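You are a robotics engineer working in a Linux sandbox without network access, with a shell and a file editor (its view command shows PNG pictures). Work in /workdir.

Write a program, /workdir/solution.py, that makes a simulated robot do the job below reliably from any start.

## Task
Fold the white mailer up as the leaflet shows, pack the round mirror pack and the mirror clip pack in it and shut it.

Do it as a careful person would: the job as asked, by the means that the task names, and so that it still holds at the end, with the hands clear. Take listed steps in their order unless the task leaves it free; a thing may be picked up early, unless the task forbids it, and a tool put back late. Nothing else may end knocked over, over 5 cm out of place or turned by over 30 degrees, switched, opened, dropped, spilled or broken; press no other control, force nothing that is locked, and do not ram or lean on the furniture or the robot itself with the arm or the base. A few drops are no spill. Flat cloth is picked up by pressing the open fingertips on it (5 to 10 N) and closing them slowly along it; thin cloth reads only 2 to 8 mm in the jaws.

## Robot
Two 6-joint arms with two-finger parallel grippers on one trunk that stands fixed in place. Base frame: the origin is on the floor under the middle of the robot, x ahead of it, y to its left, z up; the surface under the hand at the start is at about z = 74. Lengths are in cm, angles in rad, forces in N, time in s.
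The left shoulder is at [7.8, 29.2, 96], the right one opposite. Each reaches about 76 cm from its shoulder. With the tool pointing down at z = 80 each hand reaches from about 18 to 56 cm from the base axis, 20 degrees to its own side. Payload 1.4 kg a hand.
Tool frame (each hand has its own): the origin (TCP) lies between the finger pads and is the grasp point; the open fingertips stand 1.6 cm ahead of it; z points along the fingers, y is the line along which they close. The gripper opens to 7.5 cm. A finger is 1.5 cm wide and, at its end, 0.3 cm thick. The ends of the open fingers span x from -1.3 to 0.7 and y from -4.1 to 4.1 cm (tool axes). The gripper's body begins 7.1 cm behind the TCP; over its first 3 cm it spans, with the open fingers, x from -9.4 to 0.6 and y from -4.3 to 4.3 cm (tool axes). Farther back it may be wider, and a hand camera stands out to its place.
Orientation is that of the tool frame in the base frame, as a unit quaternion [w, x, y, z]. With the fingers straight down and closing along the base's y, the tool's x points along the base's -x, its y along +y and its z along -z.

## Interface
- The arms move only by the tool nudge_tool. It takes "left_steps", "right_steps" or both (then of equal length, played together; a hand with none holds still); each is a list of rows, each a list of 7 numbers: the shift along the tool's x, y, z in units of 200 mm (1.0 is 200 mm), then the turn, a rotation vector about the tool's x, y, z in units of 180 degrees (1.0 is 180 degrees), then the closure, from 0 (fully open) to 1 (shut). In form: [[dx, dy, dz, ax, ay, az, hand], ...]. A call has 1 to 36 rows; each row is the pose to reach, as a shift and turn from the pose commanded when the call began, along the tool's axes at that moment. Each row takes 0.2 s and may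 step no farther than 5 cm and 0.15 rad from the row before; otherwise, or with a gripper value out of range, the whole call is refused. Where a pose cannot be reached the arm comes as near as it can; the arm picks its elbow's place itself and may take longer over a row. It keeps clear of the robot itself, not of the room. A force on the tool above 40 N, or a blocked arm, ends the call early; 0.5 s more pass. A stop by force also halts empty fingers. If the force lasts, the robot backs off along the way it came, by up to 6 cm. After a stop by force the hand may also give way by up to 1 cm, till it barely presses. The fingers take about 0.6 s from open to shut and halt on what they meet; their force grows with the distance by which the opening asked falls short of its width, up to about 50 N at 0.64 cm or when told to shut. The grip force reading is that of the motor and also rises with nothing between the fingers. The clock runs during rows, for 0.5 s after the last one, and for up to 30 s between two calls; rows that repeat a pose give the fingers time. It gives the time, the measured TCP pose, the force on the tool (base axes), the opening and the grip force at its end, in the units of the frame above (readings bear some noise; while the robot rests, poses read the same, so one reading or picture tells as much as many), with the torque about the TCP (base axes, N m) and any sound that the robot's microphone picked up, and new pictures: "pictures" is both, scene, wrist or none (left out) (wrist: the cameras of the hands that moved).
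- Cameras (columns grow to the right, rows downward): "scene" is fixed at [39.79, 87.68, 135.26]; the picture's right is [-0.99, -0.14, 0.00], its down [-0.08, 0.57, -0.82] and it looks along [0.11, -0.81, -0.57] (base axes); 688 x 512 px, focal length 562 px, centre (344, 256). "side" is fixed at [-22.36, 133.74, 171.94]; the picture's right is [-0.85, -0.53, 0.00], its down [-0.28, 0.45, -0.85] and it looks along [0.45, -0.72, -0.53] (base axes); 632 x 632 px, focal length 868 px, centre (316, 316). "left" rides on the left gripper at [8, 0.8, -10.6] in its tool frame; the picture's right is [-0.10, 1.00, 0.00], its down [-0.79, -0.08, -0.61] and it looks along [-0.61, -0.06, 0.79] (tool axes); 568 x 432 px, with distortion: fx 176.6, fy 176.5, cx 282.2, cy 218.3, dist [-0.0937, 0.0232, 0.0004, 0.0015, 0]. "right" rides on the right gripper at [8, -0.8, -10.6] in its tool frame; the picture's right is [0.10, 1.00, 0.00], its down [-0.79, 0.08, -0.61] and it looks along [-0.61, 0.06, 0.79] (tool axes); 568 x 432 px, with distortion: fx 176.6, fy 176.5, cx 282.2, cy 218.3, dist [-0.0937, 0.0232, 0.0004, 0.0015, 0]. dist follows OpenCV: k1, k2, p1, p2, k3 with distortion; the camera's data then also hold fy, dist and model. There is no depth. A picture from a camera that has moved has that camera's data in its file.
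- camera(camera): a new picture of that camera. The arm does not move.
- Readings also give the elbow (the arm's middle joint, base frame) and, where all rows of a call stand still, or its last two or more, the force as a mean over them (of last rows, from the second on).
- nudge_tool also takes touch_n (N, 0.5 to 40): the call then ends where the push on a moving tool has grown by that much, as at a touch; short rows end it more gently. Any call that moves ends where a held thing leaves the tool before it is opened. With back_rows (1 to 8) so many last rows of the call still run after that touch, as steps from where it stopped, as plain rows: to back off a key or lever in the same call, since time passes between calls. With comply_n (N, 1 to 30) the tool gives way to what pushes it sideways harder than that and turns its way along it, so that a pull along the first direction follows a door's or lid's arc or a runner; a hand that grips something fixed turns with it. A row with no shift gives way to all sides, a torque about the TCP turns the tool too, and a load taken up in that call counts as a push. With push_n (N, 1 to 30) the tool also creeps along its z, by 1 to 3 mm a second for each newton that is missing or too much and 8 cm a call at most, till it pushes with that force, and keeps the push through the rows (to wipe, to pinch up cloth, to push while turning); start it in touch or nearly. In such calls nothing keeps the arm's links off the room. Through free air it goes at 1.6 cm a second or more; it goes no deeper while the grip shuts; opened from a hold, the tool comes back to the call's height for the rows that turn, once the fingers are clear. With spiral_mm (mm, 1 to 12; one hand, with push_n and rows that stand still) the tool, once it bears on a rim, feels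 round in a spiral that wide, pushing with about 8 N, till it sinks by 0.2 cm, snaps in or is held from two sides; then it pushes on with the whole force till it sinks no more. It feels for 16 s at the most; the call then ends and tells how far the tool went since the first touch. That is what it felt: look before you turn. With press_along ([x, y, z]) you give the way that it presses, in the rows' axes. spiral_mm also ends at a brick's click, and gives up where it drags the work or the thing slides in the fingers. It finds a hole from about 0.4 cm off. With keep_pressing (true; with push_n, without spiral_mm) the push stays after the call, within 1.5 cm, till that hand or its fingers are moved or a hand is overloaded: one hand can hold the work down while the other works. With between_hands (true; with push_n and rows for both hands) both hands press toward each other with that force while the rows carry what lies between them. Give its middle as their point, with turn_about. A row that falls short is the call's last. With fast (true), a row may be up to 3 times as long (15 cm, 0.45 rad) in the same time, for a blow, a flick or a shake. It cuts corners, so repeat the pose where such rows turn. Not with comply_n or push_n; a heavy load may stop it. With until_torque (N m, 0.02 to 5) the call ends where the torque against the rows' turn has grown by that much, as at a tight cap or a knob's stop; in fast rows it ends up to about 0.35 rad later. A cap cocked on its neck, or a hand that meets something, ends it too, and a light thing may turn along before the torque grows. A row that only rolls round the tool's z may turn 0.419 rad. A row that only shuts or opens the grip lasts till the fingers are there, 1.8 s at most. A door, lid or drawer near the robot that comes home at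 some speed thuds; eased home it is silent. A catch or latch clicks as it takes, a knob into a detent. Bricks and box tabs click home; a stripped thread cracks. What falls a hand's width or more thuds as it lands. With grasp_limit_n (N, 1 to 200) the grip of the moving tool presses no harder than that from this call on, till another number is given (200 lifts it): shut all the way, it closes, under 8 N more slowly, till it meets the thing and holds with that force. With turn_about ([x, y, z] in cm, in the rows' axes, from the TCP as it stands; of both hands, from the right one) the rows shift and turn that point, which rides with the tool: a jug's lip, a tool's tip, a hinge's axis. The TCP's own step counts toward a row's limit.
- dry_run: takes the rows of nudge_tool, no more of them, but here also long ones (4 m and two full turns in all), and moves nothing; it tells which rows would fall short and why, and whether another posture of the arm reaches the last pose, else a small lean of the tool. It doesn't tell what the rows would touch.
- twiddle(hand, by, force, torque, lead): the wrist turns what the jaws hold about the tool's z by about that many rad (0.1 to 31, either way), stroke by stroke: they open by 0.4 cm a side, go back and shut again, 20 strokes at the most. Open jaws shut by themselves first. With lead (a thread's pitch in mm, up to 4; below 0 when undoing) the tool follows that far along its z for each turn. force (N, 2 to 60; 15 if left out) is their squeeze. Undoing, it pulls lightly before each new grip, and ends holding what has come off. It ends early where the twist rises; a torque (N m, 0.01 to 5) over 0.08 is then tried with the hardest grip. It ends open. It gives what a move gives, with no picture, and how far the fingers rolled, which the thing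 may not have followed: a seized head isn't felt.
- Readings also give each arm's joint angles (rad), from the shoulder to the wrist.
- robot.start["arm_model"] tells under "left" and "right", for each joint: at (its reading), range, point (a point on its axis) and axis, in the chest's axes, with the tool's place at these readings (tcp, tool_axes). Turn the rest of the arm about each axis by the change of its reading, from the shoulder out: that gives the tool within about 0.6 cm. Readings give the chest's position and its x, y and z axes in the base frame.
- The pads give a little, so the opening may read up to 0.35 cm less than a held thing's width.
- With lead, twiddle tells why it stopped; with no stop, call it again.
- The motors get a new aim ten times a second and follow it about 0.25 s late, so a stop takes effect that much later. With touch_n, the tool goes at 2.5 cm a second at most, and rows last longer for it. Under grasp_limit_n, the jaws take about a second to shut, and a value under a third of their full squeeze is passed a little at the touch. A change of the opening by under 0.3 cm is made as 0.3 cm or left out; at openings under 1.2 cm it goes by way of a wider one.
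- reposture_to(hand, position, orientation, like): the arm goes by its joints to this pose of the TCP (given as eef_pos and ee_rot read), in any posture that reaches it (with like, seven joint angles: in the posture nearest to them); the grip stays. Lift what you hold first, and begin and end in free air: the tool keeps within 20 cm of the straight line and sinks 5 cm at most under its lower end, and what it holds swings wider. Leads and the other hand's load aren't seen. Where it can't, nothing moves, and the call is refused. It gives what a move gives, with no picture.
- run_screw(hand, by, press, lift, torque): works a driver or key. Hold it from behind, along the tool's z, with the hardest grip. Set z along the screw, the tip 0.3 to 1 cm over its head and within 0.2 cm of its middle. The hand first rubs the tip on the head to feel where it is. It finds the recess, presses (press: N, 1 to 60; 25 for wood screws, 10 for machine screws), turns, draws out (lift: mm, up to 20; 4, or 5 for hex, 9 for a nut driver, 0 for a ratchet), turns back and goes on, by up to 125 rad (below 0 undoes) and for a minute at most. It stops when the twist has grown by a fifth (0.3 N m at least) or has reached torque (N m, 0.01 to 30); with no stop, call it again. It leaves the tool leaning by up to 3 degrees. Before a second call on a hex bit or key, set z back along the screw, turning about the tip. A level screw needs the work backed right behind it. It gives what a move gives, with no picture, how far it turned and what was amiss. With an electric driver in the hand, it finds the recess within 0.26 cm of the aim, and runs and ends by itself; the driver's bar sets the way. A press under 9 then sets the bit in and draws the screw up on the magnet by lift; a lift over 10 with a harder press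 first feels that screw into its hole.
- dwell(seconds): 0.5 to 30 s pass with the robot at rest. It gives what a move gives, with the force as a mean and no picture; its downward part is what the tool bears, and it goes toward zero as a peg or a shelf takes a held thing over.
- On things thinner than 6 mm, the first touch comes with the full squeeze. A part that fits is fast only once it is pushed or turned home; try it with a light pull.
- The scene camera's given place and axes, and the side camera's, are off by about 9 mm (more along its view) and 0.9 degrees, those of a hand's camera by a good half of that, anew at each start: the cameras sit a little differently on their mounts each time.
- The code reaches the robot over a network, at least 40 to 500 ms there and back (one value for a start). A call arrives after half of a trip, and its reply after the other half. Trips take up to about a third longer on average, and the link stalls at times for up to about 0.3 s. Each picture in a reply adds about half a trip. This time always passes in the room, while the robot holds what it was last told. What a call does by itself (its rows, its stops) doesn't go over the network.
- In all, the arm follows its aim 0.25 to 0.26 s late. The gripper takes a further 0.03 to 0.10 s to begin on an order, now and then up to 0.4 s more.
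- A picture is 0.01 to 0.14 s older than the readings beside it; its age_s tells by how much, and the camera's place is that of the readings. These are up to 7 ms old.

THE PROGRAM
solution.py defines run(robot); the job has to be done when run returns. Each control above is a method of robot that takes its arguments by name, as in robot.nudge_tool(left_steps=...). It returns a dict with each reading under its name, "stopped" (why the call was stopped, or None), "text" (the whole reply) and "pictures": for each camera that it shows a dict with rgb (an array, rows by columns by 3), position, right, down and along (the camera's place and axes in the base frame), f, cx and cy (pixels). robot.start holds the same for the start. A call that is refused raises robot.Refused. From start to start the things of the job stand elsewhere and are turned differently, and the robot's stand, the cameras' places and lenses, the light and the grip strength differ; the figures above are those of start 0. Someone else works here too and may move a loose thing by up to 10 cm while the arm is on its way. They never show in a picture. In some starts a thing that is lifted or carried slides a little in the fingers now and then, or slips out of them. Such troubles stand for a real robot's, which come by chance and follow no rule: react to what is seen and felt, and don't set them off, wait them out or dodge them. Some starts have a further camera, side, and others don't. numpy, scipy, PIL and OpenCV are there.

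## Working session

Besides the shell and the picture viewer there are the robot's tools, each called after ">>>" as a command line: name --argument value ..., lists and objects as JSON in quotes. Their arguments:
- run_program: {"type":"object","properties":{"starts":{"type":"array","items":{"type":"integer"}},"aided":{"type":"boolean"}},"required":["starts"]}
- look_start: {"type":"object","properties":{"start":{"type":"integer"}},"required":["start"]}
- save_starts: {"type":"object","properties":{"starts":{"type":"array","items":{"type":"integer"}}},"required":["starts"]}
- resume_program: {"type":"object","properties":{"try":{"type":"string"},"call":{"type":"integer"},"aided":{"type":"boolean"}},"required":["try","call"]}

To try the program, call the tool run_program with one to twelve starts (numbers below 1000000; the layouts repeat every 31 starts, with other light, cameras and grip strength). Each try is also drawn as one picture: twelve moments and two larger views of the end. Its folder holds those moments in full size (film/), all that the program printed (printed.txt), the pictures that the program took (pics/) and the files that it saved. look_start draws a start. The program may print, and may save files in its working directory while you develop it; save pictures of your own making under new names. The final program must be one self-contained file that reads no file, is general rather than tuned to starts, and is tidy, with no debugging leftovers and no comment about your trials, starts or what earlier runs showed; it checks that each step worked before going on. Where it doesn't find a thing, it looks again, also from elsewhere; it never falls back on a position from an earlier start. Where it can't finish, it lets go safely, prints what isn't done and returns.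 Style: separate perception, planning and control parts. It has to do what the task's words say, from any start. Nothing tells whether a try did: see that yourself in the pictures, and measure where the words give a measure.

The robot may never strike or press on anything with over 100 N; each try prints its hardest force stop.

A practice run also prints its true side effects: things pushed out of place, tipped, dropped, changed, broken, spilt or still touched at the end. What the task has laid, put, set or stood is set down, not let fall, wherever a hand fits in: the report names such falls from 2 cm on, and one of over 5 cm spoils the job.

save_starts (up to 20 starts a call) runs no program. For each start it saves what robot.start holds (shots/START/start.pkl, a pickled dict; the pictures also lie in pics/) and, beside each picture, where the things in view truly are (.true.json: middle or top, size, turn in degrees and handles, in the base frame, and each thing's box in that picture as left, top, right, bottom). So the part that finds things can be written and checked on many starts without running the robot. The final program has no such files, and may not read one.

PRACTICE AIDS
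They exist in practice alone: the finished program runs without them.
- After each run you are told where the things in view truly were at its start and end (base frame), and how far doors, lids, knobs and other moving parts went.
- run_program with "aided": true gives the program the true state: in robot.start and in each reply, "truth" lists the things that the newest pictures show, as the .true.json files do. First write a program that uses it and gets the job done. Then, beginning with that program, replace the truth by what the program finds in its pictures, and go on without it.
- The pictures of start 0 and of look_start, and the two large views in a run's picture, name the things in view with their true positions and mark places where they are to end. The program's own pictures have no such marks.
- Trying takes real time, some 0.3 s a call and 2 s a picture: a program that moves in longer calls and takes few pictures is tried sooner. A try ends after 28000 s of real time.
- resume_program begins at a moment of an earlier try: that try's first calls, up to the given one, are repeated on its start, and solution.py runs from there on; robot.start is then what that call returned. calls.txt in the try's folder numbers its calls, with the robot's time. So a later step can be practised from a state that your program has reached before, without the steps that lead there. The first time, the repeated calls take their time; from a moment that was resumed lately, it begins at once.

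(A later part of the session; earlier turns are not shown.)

```bash
cd /workdir && cat src/3_planning.py
```

```text
# ======================================================================================
# Planning
#
# Routes are lists of waypoints in the mailer's frame. They are laid out for the left hand at
# work, with the right one helping; the control part mirrors them for the other side.
# ======================================================================================

@dataclass(frozen=True)
class Waypoint:
    """Brings a point of the tool to p (then on by shift); what is None stays as it is."""
    p: np.ndarray = None
    R: np.ndarray = None
    opening: float = None
    point: np.ndarray = field(default_factory=TIP.copy)
    shift: np.ndarray = field(default_factory=ZERO.copy)
    force: np.ndarray = field(default_factory=ZERO.copy)
    torque: np.ndarray = field(default_factory=ZERO.copy)
    speed: float = 3.0          # cm a row
    rows: int = 0               # spread over at least so many rows

    def but(self, *offset, **changes):
        return replace(self, **{'p': self.p + offset, **changes} if offset else changes)

    def pushing(self, force, flex=0.08):
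        """With a force, and aimed ahead by what the arm bends under it (cm/N)."""
        return replace(self, p=self.p + flex * force, force=force)


def by(*shift, **rest):
    return Waypoint(shift=vec(*shift), **rest)


def leaning(yaw=0, toward=0, tilt=0):
    """Fingers down and turned by yaw, then swung by tilt toward a bearing."""
    return turn(turn(UP, toward) @ EY, -tilt) @ turn(UP, yaw) @ DOWN


def pointing(bearing, dip):
    """Fingers toward a bearing and below the horizontal by dip, the camera under them."""
    return turn(UP, bearing) @ turn(EY, dip - 90) @ DOWN


def tool_axes(fingers_along, jaws_along):
    z = fingers_along / np.linalg.norm(fingers_along)
    y = jaws_along - z * (jaws_along @ z)
    y = y / np.linalg.norm(y)
    return np.c_[cross(y, z), y, z]


def sin(degrees):
    return np.sin(np.radians(degrees))


def cos(degrees):
    return np.cos(np.radians(degrees))


def fingertip(side, opening, x=TIP[0]):
    """The end of the finger on the tool's +y (side > 0) or -y side."""
    return vec(x, np.sign(side) * opening / 2, TIP[2])


def touching(frame, name, spot, R, shape=np.vstack(fingers(0)), inside=False):
    """Where the fingertips are when the fingers' shape just touches a panel's outer (or inner) face."""
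    p = apply(frame, (*spot, 0))
    points = apply(inverse(frame) @ placing(TIP, p, R), shape)
    heights = np.r_[0, points[within(name, points, 0.05), 2]]
    return p + frame[:3, 2] * (CARD - heights.min() if inside else -heights.max())


def pressing(spot, R, force, height):
    """Shut fingers come down on the card and hold it against the table."""
    p = vec(*spot, 0)
    return [Waypoint(p + height * UP, R, 0), Waypoint(p + 1.2 * UP, speed=1.3), Waypoint(p, speed=0.4),
            Waypoint(force=-force * UP, speed=1)]


def letting_up(height):
    return [Waypoint(speed=1), by(0, 0, height)]


# ---- Where the hands wait and look from, and where the mailer has to stand ---------------------

STANDBY = Waypoint(vec(-6, 20, 17), pointing(0, 75), 0)
ASIDE = Waypoint(vec(33, 40, 16), pointing(0, 66), 0)     # in the robot's frame
OVERVIEW = Waypoint(vec(30, 14, 23), pointing(0, 88), 0)
SEARCH_TOUR = [ASIDE] + [Waypoint(vec(*p), pointing(bearing, dip), 0) for p, bearing, dip in (
    ((34, 18, 18), -20, 70), ((34, 48, 14), 40, 70), ((46, 34, 16), 0, 60), ((24, 45, 16), 70, 90))]
CALIBRATION_TOUR = [Waypoint(vec(*p), leaning(*lean), 0) for p, lean in (
    ((0, 8, 13), (0, 0, 0)), ((0, 8, 12), (-70, -60, 15)), ((3, 0, 7), (-45, -45, 30)), ((-4, 2, 7), (30, -60, 15)),
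    ((5, 14, 7), (50, 0, 20)), ((-2, 16, 7), (-30, 0, 0)), ((-6, 12, 9), (-90, -90, 25)), ((8, 6, 9), (0, -20, 25)))]


class Station(namedtuple('Station', 'x y heading slack')):
    def frame(self, table):
        return planar(self.x, self.y, self.heading, table)

    def holds(self, mailer):
        offset = (*(mailer.frame[:2, 3] - self[:2]), wrap(heading_of(mailer.frame) - self.heading))
        return (np.abs(offset) <= self.slack).all()


def front_overhangs(edge):
    """With a far table edge the front wall is taken from below instead of being levered up."""
    return edge > 28.5


def plan_stations(edge):
    """A place within the arms' reach for each kind of work, given the x of the table's near edge."""
    far = max(0, edge - 29)
    front = edge + 9.5 if front_overhangs(edge) else max(40.5, edge + 16)
    return {'back': Station(np.interp(edge, (24, 26, 29, 32), (33.5, 34.5, 35, 37)), 6.5 + 0.67 * far, 2.7 * far,
                            (1.7, 1.5, 4)),
            'front': Station(front, 1 + 1.2 * max(0, front - 40.5), 0, (1.2, 1.7, 4)),
            'sweep': Station(front, 1 + 1.2 * max(0, front - 40.5), 0, (2.5, 3, 7)),
            'tray': Station(39.8, 0, 0, (1.7, 2.5, 5)),
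            'lid flaps': Station(40.5, 0, 0, (2.5, 3, 6)),
            'tuck': Station(42, -2, 20, (2.5, 2.5, 4)),
            'shut': Station(np.clip(edge + 10, 38, 41), -3, 90, (2, 2.5, 5)),
            'half shut': Station(np.clip(edge + 10, 38, 41), -3, 90, (6, 8, 20))}


def drag_grips(mailer, goal):
    """Ways to press on the two outer walls, far apart for leverage; the most upright first."""
    level = turn(UP, -heading_of(mailer.frame))
    x = -2 if mailer['back'] > 20 else np.clip(34 - min(mailer.frame[0, 3], goal[0, 3]), -2, 5)
    return [{role: Waypoint(vec(x, 14.5 * s, 0), level @ leaning(yaw * s, yaw * s, tilt)) for role, s in SIGN.items()}
            for yaw, tilt in ((-88, 5), (-80, 15), (-70, 25), (-60, 35))]


# ---- Lifting a flap that lies flat -----------------------------------------------------

Flap = namedtuple('Flap', 'hinge outward length lean lift room rest')
WING_FLAP = Flap(vec(20.5, WING_CREASE, 0), EY, WING_END - WING_CREASE, 30, 45, 0.6, 3)
FRONT_FLAP = Flap(vec(-HALF_DEPTH, 4, 0), -EX, WALL, 20, 36, 0.85, 10)
INNER_FLAP = Flap(vec(0, INNER_CREASE, 0), EY, INNER_END - INNER_CREASE, 16, 37, 0.7, 5)


def astride(outward, lean, tip_over=1.5):
    """Jaws across a flap, the hand leaning along its crease and a little over its hinge."""
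    along, jaws = (EX, EY) if abs(outward[1]) > 0.5 else (-EY, EX)
    return turn(cross(UP, outward), tip_over) @ tool_axes(along * sin(lean) - UP * cos(lean), jaws)


def flap_pivot(flap, R, point, p, force):
    """The hand tips over about the finger that stands on the hinge, so the other one lifts the edge."""
    angles = [3, *np.linspace(0, flap.lift, int(flap.lift / 6) + 2)[1:]]
    return [Waypoint(p, turn(cross(flap.outward, UP), a) @ R, point=point, force=force, speed=0.25 if a < 4 else 1.3)
            for a in angles]


# ---- The back wall, by the lid's wing as a handle ----------------------------------------

def wing_handle(back, lid, wing, swivel, out=0.0, above=0.0):
    frame = panel_frames({'back': back, 'lid': lid, 'left wing': wing})['left wing']
    R = frame[:3, :3] @ tool_axes(vec(sin(swivel), -cos(swivel), 0), -UP)
    return Waypoint(apply(frame, (19.2, 12, CARD / 2 + above)) - out * R[:, 2], R)


def wing_scoop():
    """The lower finger slides under the lifted wing."""
    handle = wing_handle(0, 0, 30, wing_swivel(0), above=1.2)
    lower = fingertip(-handle.R[2, 1], 3.8)
    return [Waypoint(vec(18, 19, 7), handle.R, 3.75, lower), Waypoint(vec(19.5, 17, 3), point=lower),
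            Waypoint(vec(19.5, 16.5, 0.7), point=lower, speed=1), Waypoint(vec(19.5, 13.6, 0.7), point=lower, speed=0.7),
            handle.but(speed=0.7)]


def wing_loaded(back, lid, wing, swivel, wall_moment, lid_moment):
    """The handle with the wrench that bends the wall's and the lid's creases by these moments."""
    push = (wall_moment - lid_moment) / (WALL / 100)
    torque = (push * 0.058 * cos(lid) - lid_moment) * EY
    return wing_handle(back, lid, wing, swivel).pushing(push * vec(-sin(back), 0, cos(back)), 0.06).but(
        torque=torque, speed=1)


def wing_swivel(back):
    return np.interp(back, (0, 100), (14, -28))


def wing_approach(mailer):
    """The open jaws come round a wing that stands clear of the table."""
    state = mailer['back'], mailer['lid'], mailer['left wing'], wing_swivel(mailer['back'])
    return [wing_handle(*state, out=7).but(0, 0, 3, opening=5), wing_handle(*state, out=7), wing_handle(*state).but(speed=1)]


def back_wall_overfold(start, top):
    """Up with the lid straight, then on beyond upright with the lid bent back."""
    up = [wing_loaded(a, 3, np.interp(a, (40, 100), (30, 10)), wing_swivel(a), 0.1 + a / 300, 0.05 + a / 600)
          for a in (15, 30, 45, 60, 75, 90, 102) if a > start]
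    return up + [wing_loaded(a, 105 - a, 6, -28, 0.1 + a / 350, (105 - a) / 220) for a in (115, 128, top)]


def back_wall_return():
    return [wing_loaded(*state, 0) for state in ((140, -38, 6, -28, 0.3), (120, -32, 8, -28, 0.15),
                                                 (100, -25, 10, -25, 0), (88, -22, 10, -22, 0))]


# ---- The front wall ----------------------------------------------------------------------

def front_edge(start, angle, share=1.0, depth=1.1, out=0.0, speed=1.0):
    """The outer finger behind the front wall's free edge, which lies `depth` up the finger."""
    tip_over, opening, push, pull = (np.interp(angle, (10, 45, 65, 85, 105, 125, 145), row) for row in (
        (22, 22, 20, 15, 10, 5, 5), (7.5, 7.5, 6, 4.9, 4.9, 4.9, 4.9), (3, 4, 5.5, 6.5, 7.5, 8, 9), (3, 2, 2, 4, 4, 2, 0)))
    up, normal = vec(-cos(angle), 0, sin(angle)), vec(sin(angle), 0, cos(angle))
    slope = max(angle, 90 - tip_over)
    p = vec(-HALF_DEPTH - out, 3.5, CARD / 2) + WALL * up - CARD / 2 * normal - depth * vec(-cos(slope), 0, sin(slope))
    force = share * (push * np.clip((angle - start) / 15, 0, 1) * normal - pull * up)
    waypoint = Waypoint(p, astride(-EX, 33, tip_over), opening, fingertip(-1, opening, 0.3), speed=speed)
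    waypoint = waypoint.pushing(force, 0.06)
    return waypoint.but(0, 0, max(0.0, 0.3 - waypoint.p[2])) if angle > 90 else waypoint


def front_wall_sweep(start, top):
    """The way in under the edge, the overfold and the way back."""
    approach = [front_edge(start, start, 0, -5, 1.2, 3), front_edge(start, start, 0, -2, 1.2, 2),
                front_edge(start, start, 0, 1, 0.8, 0.7)]
    fold = [front_edge(start, start, speed=0.4), front_edge(start, start + 4, speed=0.3)]
    fold += [front_edge(start, a, speed=0.6 if a < 40 else 1) for a in np.linspace(start + 15, top, 6)]
    back = [front_edge(start, top * part, share) for part, share in ((0.88, 0.5), (0.74, 0.1), (0.6, 0), (0.48, 0))]
    return approach, fold, back


def front_wall_ease(angle):
    """Shut fingers push the front wall back out from inside."""
    R = astride(-EX, 25, 0)
    p = touching(panel_frames({'front': angle})['front'], 'front', (-11.8, 6), R, inside=True)
    start = Waypoint(p + 3.5 * EX, R, 0)
    return [start.but(0, 0, 6), start.but(speed=1.5), Waypoint(p, speed=0.8), start.but(speed=1), start.but(0, 0, 6)]


# ---- Ears and side walls -----------------------------------------------------------------

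EAR_STATIONS = (-45, 0, 60, 135)
EAR_LEANS = {'front': ((55, 0, 15), (58, -15, 16), (60, -70, 15), (55, -100, 12)),
             'back': ((40, -80, 40), (60, -90, 35), (65, -90, 28), (60, -45, 22))}


def ear_fold(mailer, wall, top):
    """Shut fingers sweep an ear in, well beyond square. Gives the fold and the way back."""
    name, behind = f'left {wall} ear', wall == 'back'
    start = mailer[name]

    def at(angle, share=1.0, off=0.0, speed=1.2):
        frame = panel_frames({'front': 86, 'back': 85, name: angle})[name]
        R = leaning(*(np.interp(angle, EAR_STATIONS, column) for column in np.transpose(EAR_LEANS[wall])))
        spot = (9.85 if behind else -9.85, EAR_CREASE + np.interp(angle, EAR_STATIONS, (4.8, 4.8, 4.4, 3.9)))
        force = share * (0.4 + 1.4 * (angle - start) / (140 - start)) * frame[:3, 2]
        return Waypoint(touching(frame, name, spot, R) - off * frame[:3, 2], R, 0, speed=speed).pushing(force)

    first, last = at(start, 0, 1.2, 1.5), at(top / 2, 0, 0.7)
    approach = ([first.but(-7, 6.5, 6, speed=3), first.but(0, 4.5, 0)] if behind
                else [first.but(0, 0, 7, speed=3), first.but(0, 0, 4.5)])
    fold = [at(angle) for angle in np.linspace(start + 10, top, 12)]
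    return approach + [first] + fold, [at(top * 0.85, 0.5), at(top * 0.68, 0), last, last.but(-2 * behind, 2, 7)]


def ear_handle(mailer, wall, angle):
    """The jaws on an ear that is folded in, with its wall at this angle."""
    up = EX if wall == 'back' else -EX
    frame = panel_frames({**mailer.angles, wall: angle})[f'left {wall} ear']
    R = frame[:3, :3] @ tool_axes(-up - (0.5 if wall == 'back' else -0.15) * EY, -UP)
    return Waypoint(apply(frame, 11.2 * up + vec(0, EAR_CREASE + 3.8, CARD / 2)), R)


def over_side_wall(tilt):
    return turn(EY, -8) @ leaning(0, -90, tilt)


ROLL_STAGES = (     # outer wall, bend of the inner wall, the finger's place on it, tilt of the hand, widest opening
    (0, 13, 5.2, 50, 0), (3, 33, 5.2, 50, 0), (10, 58, 5.2, 45, 0), (24, 74, 5.1, 40, 2), (43, 86, 5, 35, 5),
    (62, 98, 5, 30, 7.4), (75, 116, 4.9, 24, 7.4), (80, 140, 4.8, 17, 7.4), (83, 163, 4.6, 10, 7.4))


def bend_of(mailer):
    return mailer['left top'] + mailer['left inner']


def side_wall_roll(mailer):
    """The inner finger rolls the inner wall over, while the outer one keeps the outer wall upright.

    Gives the approach and the roll, both from the stage at which the wall stands."""
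    def at(outer, bend, radius, tilt, widest, share=1.0, off=0.0):
        top = bend * (0.25 + 0.25 * (bend / 180) ** 2)
        frames = panel_frames({'left outer': outer, 'left top': top, 'left inner': bend - top})
        R, wall, inner = over_side_wall(tilt), frames['left outer'], frames['left inner']
        p = touching(inner, 'left inner', (-0.5, INNER_CREASE + radius), R, fingers(0)[1]) - off * inner[:3, 2]
        opening = np.clip((apply(wall, (0, 12, 0)) - p) @ wall[:3, 2] / (R[:, 1] @ wall[:3, 2]), 0, widest) if widest else 0
        push = share * (9 + 0.07 * bend) / radius
        force = -push * wall[:3, 1] if bend < 125 else vec(0, -1.5, -push * sin(bend))
        return Waypoint(p, R, opening, fingertip(-1, opening), speed=1).pushing(force)

    outer, bend = mailer['left outer'], bend_of(mailer)
    ahead = [stage for stage in ROLL_STAGES if stage[0] + stage[1] > outer + bend + 10]
    if outer > 78:
        return [Waypoint(vec(-0.3, 9, 11), over_side_wall(2), 7)], [Waypoint(vec(-0.3, 9, 5), speed=1)]
    if outer + bend > 45:
        first = at(outer, bend, *ahead[0][2:], share=0, off=1.5)
        return [first.but(0, 4, 4, speed=3), first], [at(*stage) for stage in ahead]
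    first = at(outer, bend, *ROLL_STAGES[0][2:])
    first = first.but(0, 0, max(0.0, 0.6 - first.p[2]))
    return [first.but(0, 4, 5, speed=3), first.but(0, 2.5, 0), first], [at(*stage) for stage in ahead]


# ---- The packs ---------------------------------------------------------------------------

GRASP_POINT = vec(-0.6, 0, 0.9)
PACK_SEATS = {'round mirror pack': (0.8, 4.3), 'mirror clip pack': (0.8, -3.7)}


def is_packed(pack, frame, mailer):
    """Whether a pack lies on the tray's floor, clear of the wings' way and of the strip behind the front wall."""
    x, y, _ = apply(inverse(mailer.frame) @ frame, pack_corners(pack)).T
    return x.min() > -2.9 and x.max() < HALF_DEPTH and np.abs(y).max() < 9.1


def work_area(frames):
    """Map over GRID of what the mailer sweeps between these frames, and the hands beside it."""
    swept = [footprint(between(a, b, u, ZERO), GRID, 6.5) for a, b in zip(frames, frames[1:]) for u in np.linspace(0, 1, 5)]
    beside = (GRID_X > 30) & (np.abs(GRID_Y) < 42)
    return np.any(swept, axis=0) | beside | ((GRID_X > 43) & (GRID_Y > 0) & (GRID_Y < 50))


def cell_of(p):
    return tuple(np.clip(np.round((p[:2] - GRID[0, 0]) / CELL).astype(int), 0, np.array(GRID_X.shape) - 1))


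def parking_spot(ground, taken, here, shoulder):
    """The handiest free spot that a pack can be carried to in a straight line, or None."""
    ground = ground | (np.linalg.norm(GRID - here[:2], axis=-1) < 7.5) & ground.any(1)[:, None]
    ground = cv2.morphologyEx(ground.astype(np.uint8), cv2.MORPH_CLOSE, np.ones((4, 4), np.uint8))
    room = CELL * cv2.distanceTransform(ground, cv2.DIST_L2, 5)
    reach = np.linalg.norm(GRID - shoulder[:2], axis=-1)
    cost = np.linalg.norm(GRID - here[:2], axis=-1) + np.maximum(reach - 32, 0) - 2 * np.minimum(room, 9)
    usable = (room > 5) & ~taken & (reach > 20) & (reach < 42) & (GRID_X > 25)
    for spot in GRID[usable][np.argsort(cost[usable])]:
        if all(room[cell_of(p)] > 3 for p in np.linspace(here[:2], spot, 12)):
            return spot
    return None


def grasp_axes(pack, frame, shoulder):
    """Tool orientations with the jaws across a pack's width: upright ones first, then leaning outward."""
    period = 90 if pack.size[0] - pack.size[1] < 0.5 else 180
    outward = np.degrees(np.arctan2(*(frame[:2, 3] - shoulder[:2])[::-1]))
    handy = outward - 30
    yaws = sorted(handy + wrap(heading_of(frame) - handy, period) + vec(-1, 0, 1) * period, key=lambda a: abs(a - handy))
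    return [(yaw, leaning(yaw, outward, tilt)) for tilt in (0, 8, 16, 24, 32) for yaw in yaws if abs(yaw - outward) < 112]


def hovering(p, R):
    return Waypoint(p + 7.5 * UP, R, SPAN, GRASP_POINT)


def reaching_for(p, R):
    """Open jaws come down round a pack that lies at p."""
    grasp = Waypoint(p + 1.1 * UP, R, SPAN, GRASP_POINT)
    return [grasp.but(0, 0, 2, speed=1.5), grasp.but(speed=0.6)]


def setting_down(p, R):
    seat = Waypoint(p + 1.1 * UP, R, point=GRASP_POINT)
    return [seat.but(0, 0, 1.5, speed=1.5), seat.but(speed=0.4, force=-2 * UP)]


# ---- The tuck flap and the wings -----------------------------------------------------------

def lid_frames(rise, tuck=0.0):
    """The frames with the lid `rise` above shut."""
    return panel_frames({'back': 91, 'lid': 89 - rise, 'tuck': tuck})


def rise_of(mailer):
    return 180 - mailer['back'] - mailer['lid']


def tuck_handle(rise, tuck, out=0.0):
    frame = lid_frames(rise, tuck)['tuck']
    R = frame[:3, :3] @ tool_axes(vec(-sin(18), -cos(18), 0), -UP)
    return Waypoint(apply(frame, (TUCK_CREASE + 3.8, 6, CARD / 2)) - out * R[:, 2], R)


def tuck_loaded(rise, tuck, share=1.0):
    """The handle with the wrench that bends the tuck's crease and leaves the lid's alone."""
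    moment = share * np.interp(tuck, (0, 15, 120), (0.04, 0.18, 0.42))
    lid, handle = lid_frames(rise)['lid'], tuck_handle(rise, tuck)
    force = -moment / 0.13 * lid[:3, 2]
    lever = handle.p - apply(lid, (TUCK_CREASE, 0, CARD / 2))
    return handle.but(force=force, torque=(-moment - cross(lever, force)[1] / 100) * EY, speed=1.3)


def tuck_crease(mailer, top):
    """The jaws take the tuck flap from the side. Gives the approach, the fold and the way back."""
    rise, start = rise_of(mailer), mailer['tuck']
    near = tuck_handle(rise, start, 7)
    approach = [Waypoint(near.p - 7 * EX, pointing(-60, 35), 6), near, tuck_handle(rise, start).but(speed=1.2)]
    fold = [tuck_loaded(*state) for state in ((99, 20), (99, 45), (103, 70), (109, top)) if state[1] > start]
    return approach, fold, [tuck_loaded(106, top - 17, 0.4), tuck_loaded(104, 0.6 * top, 0)]


def wing_grip(lid, wing, out=0.0):
    frame = panel_frames({'back': 89, 'lid': lid, 'left wing': wing})['left wing']
    R = frame[:3, :3] @ tool_axes(vec(-sin(25), -cos(25), 0), -UP)
    return Waypoint(apply(frame, (20.3, 11.6, CARD / 2)) - out * R[:, 2], R)


def wing_crease(mailer):
    """The jaws take the wing and turn it forward. Gives the approach, the fold and the way back."""
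    lid, start = 91 - rise_of(mailer), mailer['left wing']
    p = wing_grip(lid, start).p
    R = turn(EY, np.clip(1 - lid, -10, 10)) @ pointing(-76 + 0.7 * start, 25)
    approach = [Waypoint(p - 8 * R[:, 2] + vec(-5, 0, 3), pointing(-60, 40), 5.25), Waypoint(p - 7 * R[:, 2], R),
                Waypoint(p, speed=1.2), wing_grip(-10, max(22, start)).but(opening=1.9, speed=1)]
    fold = [wing_grip(-3, a).but(torque=0.001 * a * UP, speed=1.5) for a in np.linspace(max(35, start), 102, 5)]
    return approach, fold, [wing_grip(-3, a).but(speed=2) for a in (90, 75, 60)]


def wing_flatten(mailer, top):
    """The front finger sweeps the wing on and pinches it against the lid. Gives the fold and the way back."""
    lid, start = 91 - rise_of(mailer), mailer['left wing']
    R = turn(EY, np.clip(1 - lid, -10, 10)) @ pointing(-78, 21)

    def at(angle, share=1.0, out=0.0):
        frame = panel_frames({'back': 89, 'lid': lid, 'left wing': angle})['left wing']
        opening = np.interp(angle, (0, 60, 100, 130, 180), (3, 5.8, 5.6, 3.9, 0.6))
        p = apply(frame, (20.3, WING_CREASE + 4.2, -np.interp(angle, (0, 60, 110), (0.5, 0.3, 0)))) + out * EY
        force = -share * np.interp(angle, (50, 70, 110, 140, 170), (0.3, 1.2, 2.2, 1.5, 0)) * EY
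        return Waypoint(p, R, opening, fingertip(-R[0, 1], opening), speed=1).pushing(force)

    fold = [at(start, 0, 7).but(speed=3), at(start, 0, 1.2), at(start + 10)]
    fold += [at(a) for a in (80, 95, 115, 135, 155, top) if a > start + 10]
    return fold, [at(a, 0) for a in (150, 130, 110, 95)] + [at(90, 0, 7)]


# ---- Shutting the lid: the mailer stands sideways, its lid toward the left hand ----------------

def from_behind(dip):
    return turn(UP, 180) @ pointing(0, dip)


def sideways(frame):
    return bool(heading_of(frame) > 50)


def over_the_top():
    """The left hand's way from the front wall to behind the upright lid."""
    R = pointing(-120, 65)
    return [Waypoint(vec(-8, 6, 18), R, 0), Waypoint(vec(-6, 11, 27), R), Waypoint(vec(16, 11, 27), R, 0)]


def lid_push(start, rise, share=1.0):
    R = turn(UP, 15) @ from_behind(np.interp(rise, (0, 110), (72, 16)))
    frame = lid_frames(rise)['lid']
    force = share * np.interp(rise, (0, start - 15, start), (3.5, 1.3, 0)) * frame[:3, 2]
    return Waypoint(touching(frame, 'lid', (23, 0), R), R, 0, speed=1.2).pushing(force)


def wall_stop(wall, spot):
    """Open jaws against the outside of the front or the back wall, so that the box cannot slide."""
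    R = pointing(0, 38) if wall == 'front' else from_behind(36)
    return Waypoint(touching(panel_frames({wall: 90})[wall], wall, (spot, 0), R, np.vstack(fingers(SPAN))),
                    R, SPAN, speed=1)


def lid_corner(rise, tuck, lean=22, dip=None):
    """One finger on the tuck flap and one on the lid; with dip, the one on the lid alone."""
    frames = lid_frames(rise, tuck)
    on_tuck = apply(frames['tuck'], (TUCK_CREASE + np.interp(rise, (14, 28), (2.5, 4)), 0, 0))
    on_lid = apply(frames['lid'], (TUCK_CREASE - 4, 0, 0))
    span, both = on_lid - on_tuck, dip is None
    if both:
        dip = min(90 - np.degrees(np.arctan2(span[2], span[0])), np.interp(rise, (36, 60), (90, 70)))
    R = turn(EY, dip - 90) @ turn(UP, -90) @ turn(EY, -lean) @ DOWN
    opening = min(np.linalg.norm(span), SPAN) if both else SPAN
    force = frames['lid'][:3, 2] * np.interp(rise, (0, 35, 55), (4, 1.5, 0))
    force = force + both * 0.06 * max(tuck - 50, 0) * frames['tuck'][:3, 2]
    finger = fingertip(-R[0, 1] if both else R[0, 1], opening, 0.45)
    return Waypoint(on_tuck if both else on_lid, R, opening, finger, speed=0.8).pushing(force, 0.06)


def tuck_way(mailer, top):
    """Lower the lid, bend the tuck flap in until it meets the wings, and keep it so while it passes the rim."""
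    above = [(min(rise, max(36, rise_of(mailer))), max(tuck, mailer['tuck']))
             for rise, tuck in ((54, 58), (44, 62), (37, 72), (36, 86), (36, 100), (36, 113))]
    return [lid_corner(*state) for state in above + [(36, top), (29, top), (22, top - 4), (15, 108)]]
```

```bash
cd /workdir && cat src/4_control.py
```

```text
# ======================================================================================
# Control
# ======================================================================================

Target = namedtuple('Target', 'pose opening wrench speed rows')
Row = namedtuple('Row', 'commands targets')
MOST_ROWS, LONGEST_ROW, WIDEST_TURN = 36, 4.9, 0.145


def read_pose(reply, name):
    w, x, y, z = reply[f'{name}_ee_rot']
    return pose(Rotation.from_quat((x, y, z, w)).as_matrix(), reply[f'{name}_eef_pos'])


class Hand:
    """One arm: what it reads, what it was last told, and how to tell it to reach true poses."""

    def __init__(self, name, start):
        self.name = name
        self.command = read_pose(start, name)
        mount = inverse(self.command) @ camera_pose(start['pictures'][name])
        self.arm = Arm(start['arm_model'][name], np.array(start['chest position']), mount)
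        self.anchored = True            # no stop has put the command in doubt
        self.trend = np.zeros(6)        # the way each joint last moved
        self.read(start)
        self.target = Target(self.pose, self.opening, np.zeros(6), 0, 0)

    def read(self, reply):
        self.measured, self.opening = read_pose(reply, self.name), reply[f'{self.name}_opening']
        self.q = self.arm.solve(self.measured, np.array(reply[f'{self.name}_joint angles'])[Arm.JOINTS], true=False)[0]

    @property
    def pose(self):
        return self.arm.true_chain(self.q)[0]

    def stay(self):
        self.target = Target(self.pose, self.target.opening, np.zeros(6), 0, 0)

    def commands(self, path):
        """For each target, the pose to ask for: ahead by the joints' friction and by their give."""
        arm, trend, commands = self.arm, self.trend, []
        last_q = arm.solve(self.target.pose, self.q)[0]
        last_give = arm.deflection(last_q, self.target.wrench)
        for target in path:
            q, miss = arm.solve(target.pose, last_q)
            if miss > 0.8:
                raise Trouble(f'a pose is out of the {self.name} arm\'s reach')
            give = arm.deflection(q, target.wrench)
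            motion, ease = q - last_q + 0.1 * (give - last_give), 2 / max(target.rows, 1)
            trend = trend + np.clip(np.where(np.abs(motion) > 0.0003 * ease, np.sign(motion), trend) - trend, -ease, ease)
            aim = q + trend * arm.friction_lag(q) + give - Arm.DRIFT
            commands.append(arm.chain(np.clip(aim, arm.low + 0.01, arm.high - 0.01))[0])
            last_q, last_give = q, give
        return commands, trend

    def row(self, command, opening):
        step = inverse(self.command) @ command
        return [float(v) for v in (*step[:3, 3] / 20, *to_rotvec(step[:3, :3]) / np.pi, np.clip(1 - opening / SPAN, 0, 1))]


def interpolate(routes):
    """Routes of targets, played together, as equally long paths with one target a row."""
    longest = max(map(len, routes))
    routes = [route + route[-1:] * (longest - len(route)) for route in routes]
    paths = [[] for _ in routes]
    for i in range(1, longest):
        count = 1
        for a, b in (route[i - 1:i + 1] for route in routes):
            distance, angle = gap(a.pose, b.pose)
            count = max(count, b.rows, distance / b.speed, angle / min(0.1, 0.08 * b.speed),
                        np.linalg.norm(b.wrench - a.wrench) / (3 * b.speed))
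        for path, (a, b) in zip(paths, (route[i - 1:i + 1] for route in routes)):
            path += [Target(between(a.pose, b.pose, u, TIP), a.opening + u * (b.opening - a.opening),
                            a.wrench + u * (b.wrench - a.wrench), b.speed, b.rows)
                     for u in np.linspace(0, 1, int(np.ceil(count - 1e-6)) + 1)[1:]]
    return paths


def within_limits(last, rows):
    """The rows, with more put in wherever a command steps too far from the one before."""
    steps = []
    for row in rows:
        parts = np.max([np.divide(gap(a, b), (LONGEST_ROW, WIDEST_TURN)) for a, b in zip(last, row.commands)])
        steps += [row._replace(commands=[between(a, b, u, ZERO) for a, b in zip(last, row.commands)])
                  for u in np.linspace(0, 1, int(parts) + 2)[1:]]
        last = row.commands
    return steps


class Motion:
    """All talk with the robot."""

    def __init__(self, robot):
        self.robot = robot
        self.hands = {name: Hand(name, robot.start) for name in HANDS}
        self.clicks = 0

    def call(self, tool, **arguments):
        try:
            reply = getattr(self.robot, tool)(**arguments)
        except self.robot.Refused as refusal:
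            raise Trouble(f'{tool} was refused: {refusal}') from refusal
        if 'left_eef_pos' in reply:
            for hand in self.hands.values():
                hand.read(reply)
        self.clicks += sum(line.count('click') for line in reply['text'].splitlines() if line.startswith('heard'))
        return reply

    def wait(self, seconds):
        self.call('dwell', seconds=seconds)

    def view(self, name, picture=None):
        picture = picture or self.call('camera', camera=name)['pictures'][name]
        own, other = self.hands[name], self.hands[OTHER[name]]
        solids = own.arm.solids(own.q, own.opening)[:-1] + other.arm.solids(other.q, other.opening)
        return View(picture, own.arm.camera(own.q), solids)

    def follow(self, routes, hold=1, grip=None):
        """Plays routes of targets (by hand's name); then `hold` rows stand still."""
        hands = [self.hands[name] for name in routes]
        paths = interpolate([[hand.target] + routes[hand.name] for hand in hands])
        commands, trends = zip(*(hand.commands(path) for hand, path in zip(hands, paths)))
        for hand, trend in zip(hands, trends):
            hand.trend = trend
        rows = [Row(*pair) for pair in zip(zip(*commands), zip(*paths))]
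        rows += rows[-1:] * hold
        while rows:
            rows = within_limits([hand.command for hand in hands], rows)
            rows = rows[self.play(hands, rows[:MOST_ROWS], {} if grip is None else {'grasp_limit_n': grip}):]

    def play(self, hands, rows, options):
        """Sends rows to the robot, and tells how many of them are done."""
        steps = {f'{hand.name}_steps': [hand.row(row.commands[k], row.targets[k].opening) for row in rows]
                 for k, hand in enumerate(hands)}
        reply = self.call('nudge_tool', **steps, **options)
        reason = reply['stopped'] or next((line for line in reply['text'].splitlines() if 'out of reach' in line), '')
        slip = re.search(r'row (\d+).*left the tool', reason)
        done = int(slip[1]) if slip else len(rows)
        for hand, command, target in zip(hands, *rows[done - 1]):
            hand.command, hand.target = command, target
        # Card that slides off open jaws is reported like a dropped load, and does no harm.
        if slip and any(hand.target.opening > 0.5 for hand in hands):
            self.take_stop(resuming=[hand for hand in self.hands.values() if hand not in hands])
        elif reason:
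            self.take_stop(resuming=[])
            for hand in self.hands.values():
                hand.stay()
            raise Trouble(reason.split(';')[0])
        return done

    def take_stop(self, resuming):
        """A stop leaves both hands commanded to where they stand; those resuming go back to their commands."""
        commands = [hand.command for hand in resuming]
        for hand in self.hands.values():
            hand.command, hand.anchored = hand.measured, False
        for hand, command in zip(resuming, commands):
            self.play([hand], within_limits([hand.command], [Row([command], [hand.target])] * 2), {})

    def anchor(self, name):
        """Makes sure, in free air, that the robot holds the very command that the hand believes."""
        hand = self.hands[name]
        if not hand.anchored:
            x, y, z, w = Rotation.from_matrix(hand.command[:3, :3]).as_quat()
            self.call('reposture_to', hand=name, position=hand.command[:3, 3].tolist(),
                      orientation=[float(v) for v in (w, x, y, z)], like=np.insert(hand.q, 2, 0).tolist())
            hand.anchored = True


class Work:
    """The hands as seen from a frame on the table; if mirrored, left and right change places."""

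    def __init__(self, motion, frame, mirrored=False):
        self.motion, self.frame, self.wait = motion, frame, motion.wait
        self.flip = np.diag([1, -1 if mirrored else 1, 1, 1.0])
        self.hands = {role: motion.hands[OTHER[role] if mirrored else role] for role in HANDS}

    def local(self, M):
        return self.flip @ inverse(self.frame) @ M @ self.flip

    def tip(self, role, point=TIP):
        return apply(self.local(self.hands[role].pose), point)

    def aim(self, role):
        return self.local(self.hands[role].target.pose)

    def opening(self, role):
        return self.hands[role].opening

    def targets(self, role, route):
        M, opening, targets = self.aim(role), self.hands[role].target.opening, []
        to_base = (self.frame @ self.flip)[:3, :3]
        for w in route:
            M = placing(w.point, (apply(M, w.point) if w.p is None else w.p) + w.shift, M[:3, :3] if w.R is None else w.R)
            opening = opening if w.opening is None else w.opening
            wrench = np.r_[to_base @ w.force, self.flip[1, 1] * to_base @ w.torque]
            targets.append(Target(self.frame @ self.flip @ M @ self.flip, opening, wrench, w.speed, w.rows))
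        return targets

    def reaches(self, role, route):
        hand = self.hands[role]
        return all(hand.arm.reaches(target.pose, hand.q) for target in self.targets(role, route))

    def move(self, left=None, right=None, hold=1, grip=None):
        routes = {self.hands[role].name: self.targets(role, route if isinstance(route, list) else [route])
                  for role, route in zip(HANDS, (left, right)) if route is not None}
        self.motion.follow(routes, hold, grip)


# ---- Skills: each plays its routes and reacts to what the hands feel ----------------------------

def drag(work, mailer, frame, force=7):
    """Both hands press on the card and slide it to a new frame."""
    level, down, change = vec(1, 1, 0), -force * UP, inverse(mailer.frame) @ frame
    grips = [grip for grip in drag_grips(mailer, frame) if all(
        work.reaches(role, [w.but(0, 0, -2), w.but(0, 0, 8), w.but(p=apply(change, w.p) - 2 * UP)]) for role, w in grip.items())]
    if not grips:
        raise GiveUp('the mailer lies out of reach')
    work.move(*(pressing(w.p[:2], w.R, 0.6 * force, 10) for w in grips[0].values()))
    goals, pull, distance = {role: apply(change, work.tip(role)) for role in HANDS}, 0.55, np.inf
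    for _ in range(30):
        rests = {role: (goals[role] - work.tip(role)) * level for role in HANDS}
        distance, before = max(map(np.linalg.norm, rests.values())), distance
        pull = min(1.0, pull + 0.1 * (distance > before - 0.3))
        if distance < 0.5:
            break
        work.move(*(Waypoint(work.tip(role) + rest * min(1.1, 2 / distance), speed=0.8,
                             force=down + pull * force * rest / max(distance, 1)) for role, rest in rests.items()), hold=0)
    work.move(*([Waypoint(work.tip(role), force=down, speed=1)] + letting_up(8) for role in HANDS))


def tow(work, frame):
    """The left hand takes the front wall between its fingers and leads the mailer to a new frame."""
    grip = Waypoint(vec(-6.5, 2.5, 4), leaning(-90, -90, 20))
    if sideways(work.frame):
        work.move(over_the_top()[::-1])
    work.move([grip.but(0, 0, 9, opening=4.1), grip.but(speed=1.5)])
    work.move(Waypoint(opening=0), hold=6, grip=20)
    work = Work(work.motion, frame)
    work.move(grip.but(0, 0, 0.1, speed=1))
    work.move(Waypoint(opening=4.1), hold=2)
    work.move([by(0, 0, 10)] + over_the_top() * sideways(frame))


def lift_flap(work, flap, tries, force=15):
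    """Pinches a flat flap between its hinge and its edge, and levers the edge up."""
    R, down = astride(flap.outward, flap.lean), -force * UP
    room = flap.room + (0, 0.3, -0.25)[tries % 3]
    middle = vec(TIP[0] - np.clip(5 * R[2, 0], -0.7, 0.7), 0, TIP[2])
    aim = place = flap.hinge + flap.outward * (flap.length + room - SPAN / 2)
    work.move([Waypoint(place + 9 * UP, R, SPAN, middle), Waypoint(place + 3 * UP, point=middle)])
    for retry in (True, True, False):
        work.move([Waypoint(aim + UP, point=middle, speed=1), Waypoint(aim, point=middle, speed=0.4),
                   Waypoint(force=down, speed=1)])
        error = (work.tip('left', middle) - place) @ flap.outward
        if abs(error) < 0.2 or not retry:
            break
        aim = aim - error * flap.outward
        work.move([Waypoint(speed=1.5), by(0, 0, 1.5, speed=1)])
    # The outer finger sticks on the table unless the hand draws it a little toward the edge.
    drawn = down - 1.5 * flap.outward
    work.move(Waypoint(opening=SPAN - max(0.35, room + error), force=drawn), hold=4, grip=30)
    work.move(Waypoint(opening=flap.length - 2.2, force=drawn), hold=3, grip=13)
    pivot = fingertip(-R[:, 1] @ flap.outward, work.opening('left'), middle[0])
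    work.move(flap_pivot(flap, R, pivot, apply(work.aim('left'), pivot) * (1, 1, 0) + 0.1 * UP, down))
    work.wait(flap.rest + 4 * tries)
    work.move([Waypoint(opening=SPAN, force=0.8 * down), Waypoint(speed=1), by(*(2 * flap.outward + 2.6 * UP), speed=1),
               by(*(3 * flap.outward + 5 * UP), R=R)])


def hold_floor(work, spot, R, force):
    work.move(right=pressing(spot, R, force, 10))


def raise_back_wall(work, mailer, top):
    hold_floor(work, (-2, -3), leaning(90, 10, 30), 16)
    work.move(wing_scoop() if mailer['back'] < 10 else wing_approach(mailer))
    work.move(Waypoint(opening=0), hold=8, grip=25)
    if not 0.08 < work.opening('left') < 0.8:
        raise Trouble('the jaws missed the wing')
    work.move(back_wall_overfold(mailer['back'], top))
    work.wait(25)
    work.move(back_wall_return())
    work.move(Waypoint(opening=4.5), hold=3)
    work.move(wing_handle(88, -22, 10, -22, out=7).but(speed=1.5))
    work.move(right=letting_up(10))


def raise_front_wall(work, mailer, top, force=17):
    def braced(route):
        work.move(route, [Waypoint(force=vec(-0.6 * w.force[0], 0, -force)) for w in route])

    approach, fold, back = front_wall_sweep(mailer['front'], top)
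    hold_floor(work, (2, -7.8), leaning(90, 85, 25), force)
    work.move(approach, grip=30)
    braced(fold)
    work.wait(25)
    braced(back)
    work.move(by(-1, 1, 6))
    work.move(right=letting_up(10))


def ease_front_wall(work, angle):
    hold_floor(work, (0, -6.5), leaning(90, 90, 22), 12)
    work.move(front_wall_ease(angle))
    work.move(right=letting_up(10))


def fold_ear(work, mailer, wall, top):
    fold, back = ear_fold(mailer, wall, top)
    hold_floor(work, (0, -5.5), leaning(90, 90, 20), 12)
    work.move(fold)
    work.wait(15)
    work.move(back)
    work.move(right=letting_up(10))


def right_wall(work, mailer, wall):
    """Pushes an ear down on the floor, which sets its wall upright."""
    grip = ear_handle(mailer, wall, mailer[wall])
    work.move([grip.but(-2, 0, 7, opening=3.6), grip.but(-0.5, 0, 3), grip.but(speed=1)])
    work.move(Waypoint(opening=0), hold=6, grip=8)
    work.move(ear_handle(mailer, wall, 92).but(force=-4 * UP, speed=0.4), hold=5)
    work.move(Waypoint(opening=3.6), hold=3)
    work.move([by(-0.5, 0, 3, speed=1.5), by(-2, 0, 4)])


def seat_side_wall(work):
    """A low, hard pinch brings the tabs over their slots; then the inner finger drags them in."""
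    outward = 5.5 * EY
    work.move([Waypoint(vec(-0.3, 10.1, 2.5), over_side_wall(2), 3.4, speed=0.8), Waypoint(vec(-0.3, 10.1, 0.9), speed=0.6)])
    work.move([Waypoint(vec(-0.3, 10.5, 0.9), opening=1.1, rows=8), Waypoint(opening=0, rows=3)], hold=6, grip=45)
    work.move(Waypoint(force=outward - 6 * UP, speed=1), hold=4, grip=9)
    work.move(Waypoint(opening=1.25, force=outward - 6 * UP), hold=2)
    work.move(by(0, 0, -0.5, force=outward - 16 * UP, rows=12), hold=2)
    work.move([Waypoint(opening=3, force=-12 * UP, rows=4), Waypoint(speed=1), Waypoint(vec(0, 10.2, 9.5), speed=1.5)])


def press_side_walls(work, roles):
    """Shut fingers press on the top of the side wall next to them."""
    tops = [Waypoint(vec(0, 10.2 * SIGN[role], 7.1), over_side_wall(2 * SIGN[role]), 0) for role in roles]
    work.move(*(top.but(0, 0, 2.4) for top in tops), hold=8, grip=20)
    work.move(*([top.but(speed=0.5), Waypoint(force=-20 * UP, speed=0.7)] for top in tops))
    work.move(*([Waypoint(speed=1.5), by(0, 0, 4)] for _ in tops))


def close_side_wall(work, mailer):
    """Rolls a side wall over the ears and presses it down; tells whether its tabs clicked home."""
    clicks = work.motion.clicks
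    hold_floor(work, (0, -5.5), leaning(90, 90, 20), 14)
    approach, roll = side_wall_roll(mailer)
    work.move(approach, grip=30)
    work.move(roll)
    seat_side_wall(work)
    press_side_walls(work, ['left'])
    work.move(right=letting_up(10))
    return work.motion.clicks > clicks


def choose_grasp(work, pack, frame):
    """The pack's place, its yaw as the jaws will hold it, and the tool's axes, within the arm's reach."""
    frame, shoulder = work.local(frame), work.local(pose(p=work.hands['left'].arm.points[1]))[:3, 3]
    p = frame[:3, 3]
    beyond = 1.5 * (p - shoulder) * (1, 1, 0) / np.linalg.norm((p - shoulder)[:2])
    for yaw, R in grasp_axes(pack, frame, shoulder):
        if work.reaches('left', [hovering(p + beyond + 5 * UP, R), *reaching_for(p + beyond, R)]):
            return p, yaw, R
    raise GiveUp(f'the {pack.name} lies out of reach')


def grasp_pack(work, pack, p, R):
    work.move(reaching_for(p, R))
    work.move(Waypoint(opening=0), hold=8, grip=25)
    check_hold(work, pack)


def holds(work, pack):
    return abs(work.opening('left') - pack.size[1]) < 0.6


def check_hold(work, pack):
    if not holds(work, pack):
        raise Trouble(f'the {pack.name} is not in the jaws, which are {work.opening("left"):.1f} cm apart')


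def carry_pack(work, pack, p, R, height):
    """Lifts the held pack so high and sets it down at p; if the way is barred, where it came from."""
    def set_down(spot, axes):
        work.move(Waypoint(spot + (1.1 + height) * UP, axes, point=GRASP_POINT, speed=2))
        check_hold(work, pack)
        work.move(setting_down(spot, axes))
        check_hold(work, pack)
        work.move(Waypoint(opening=min(SPAN, pack.size[1] + 1.2)), hold=3)
        work.move(by(0, 0, max(height, 7), speed=2))

    origin = apply(work.aim('left'), GRASP_POINT) - 1.1 * UP, work.aim('left')[:3, :3]
    try:
        work.move([by(0, 0, 1.5, speed=1), by(0, 0, height - 1.5, speed=2)])
        check_hold(work, pack)
        set_down(p, R)
    except Trouble:
        if holds(work, pack):
            work.move(by(0, 0, 1.1 + height - work.tip('left', GRASP_POINT)[2], speed=1.5))
            set_down(*origin)
        raise


def hold_tray(work):
    hold_floor(work, (-3.4, -4), leaning(90, 72, 25), 16)


def crease_by_handle(work, routes, squeeze, rest):
    approach, fold, back = routes
    hold_tray(work)
    work.move(approach)
    work.move(Waypoint(opening=1.9, speed=1))
    work.move(Waypoint(opening=0), hold=6, grip=squeeze)
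    if not 0.08 < work.opening('left') < 1.0:
        raise Trouble(f'the jaws missed the flap and are {work.opening("left"):.1f} cm apart')
    work.move(fold)
    work.wait(rest)
    work.move(back)
    work.move(Waypoint(opening=3.5), hold=2)
    work.move(by(*(-7 * work.aim('left')[:3, 2])))
    work.move(right=letting_up(10))


def flatten_wing(work, mailer, top):
    fold, back = wing_flatten(mailer, top)
    hold_tray(work)
    work.move(fold, grip=20)
    work.wait(15)
    work.move(back)
    work.move(right=letting_up(10))


def lower_lid(work, mailer, depth):
    """The left hand swings the lid over from behind until it stays leaning forward."""
    start, stop = rise_of(mailer), wall_stop('front', -9.8)
    first = lid_push(start, start + 10)
    work.move([first.but(4, 0, 3, speed=3), first])
    work.move(right=[stop.but(-5, 0, 4, speed=3), stop.but(-1.5, 0, 0, speed=3), stop])
    work.move([lid_push(start, rise) for rise in np.linspace(start, 60, 6)])
    work.move(right=by(-10, 0, 3))
    work.move([lid_push(start, rise) for rise in np.linspace(55, depth, 2)])
    work.wait(3)
    work.move([lid_push(start, rise, 0) for rise in (58, 70, 80)] + [Waypoint(vec(12, 0, 13), from_behind(45))])


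def shut_lid(work, mailer, top):
    """The right hand leads the lid's front corner down and the tuck flap in, while the left one backs up the box."""
    def braced(*route):
        work.move([stop.pushing(-max(w.force[0] - 0.5, 0) * EX, 0.05) for w in route], list(route))

    stop, clear, extra = wall_stop('back', 12), Waypoint(vec(-16, 0, 22), pointing(0, 70), SPAN), ZERO
    first = lid_corner(rise_of(mailer), mailer['tuck'])
    work.move([stop.but(3, 0, 1, speed=3), stop])
    work.move(right=[clear, first.but(0, 0, 3, speed=3), first.but(0, 0, 0.5)], grip=40)
    for corner in tuck_way(mailer, top):
        corner = corner.but(*(0.1 * extra), force=corner.force + extra)
        braced(corner)
        behind = corner.p - work.tip('right', corner.point) + (work.tip('left') - stop.p) * EX
        extra = extra + np.clip(1.5 * behind * (1, 0, 1), -1.2, 1.2)
    shut = lid_corner(0, 90, 15, 60)
    braced(lid_corner(8, 95, 15, 58), shut, shut.but(force=-14 * UP))
    work.wait(25)
    work.move([Waypoint(), by(5, 0, 5)], [Waypoint(speed=1), by(-2, 0, 4, speed=1.5), clear])
```

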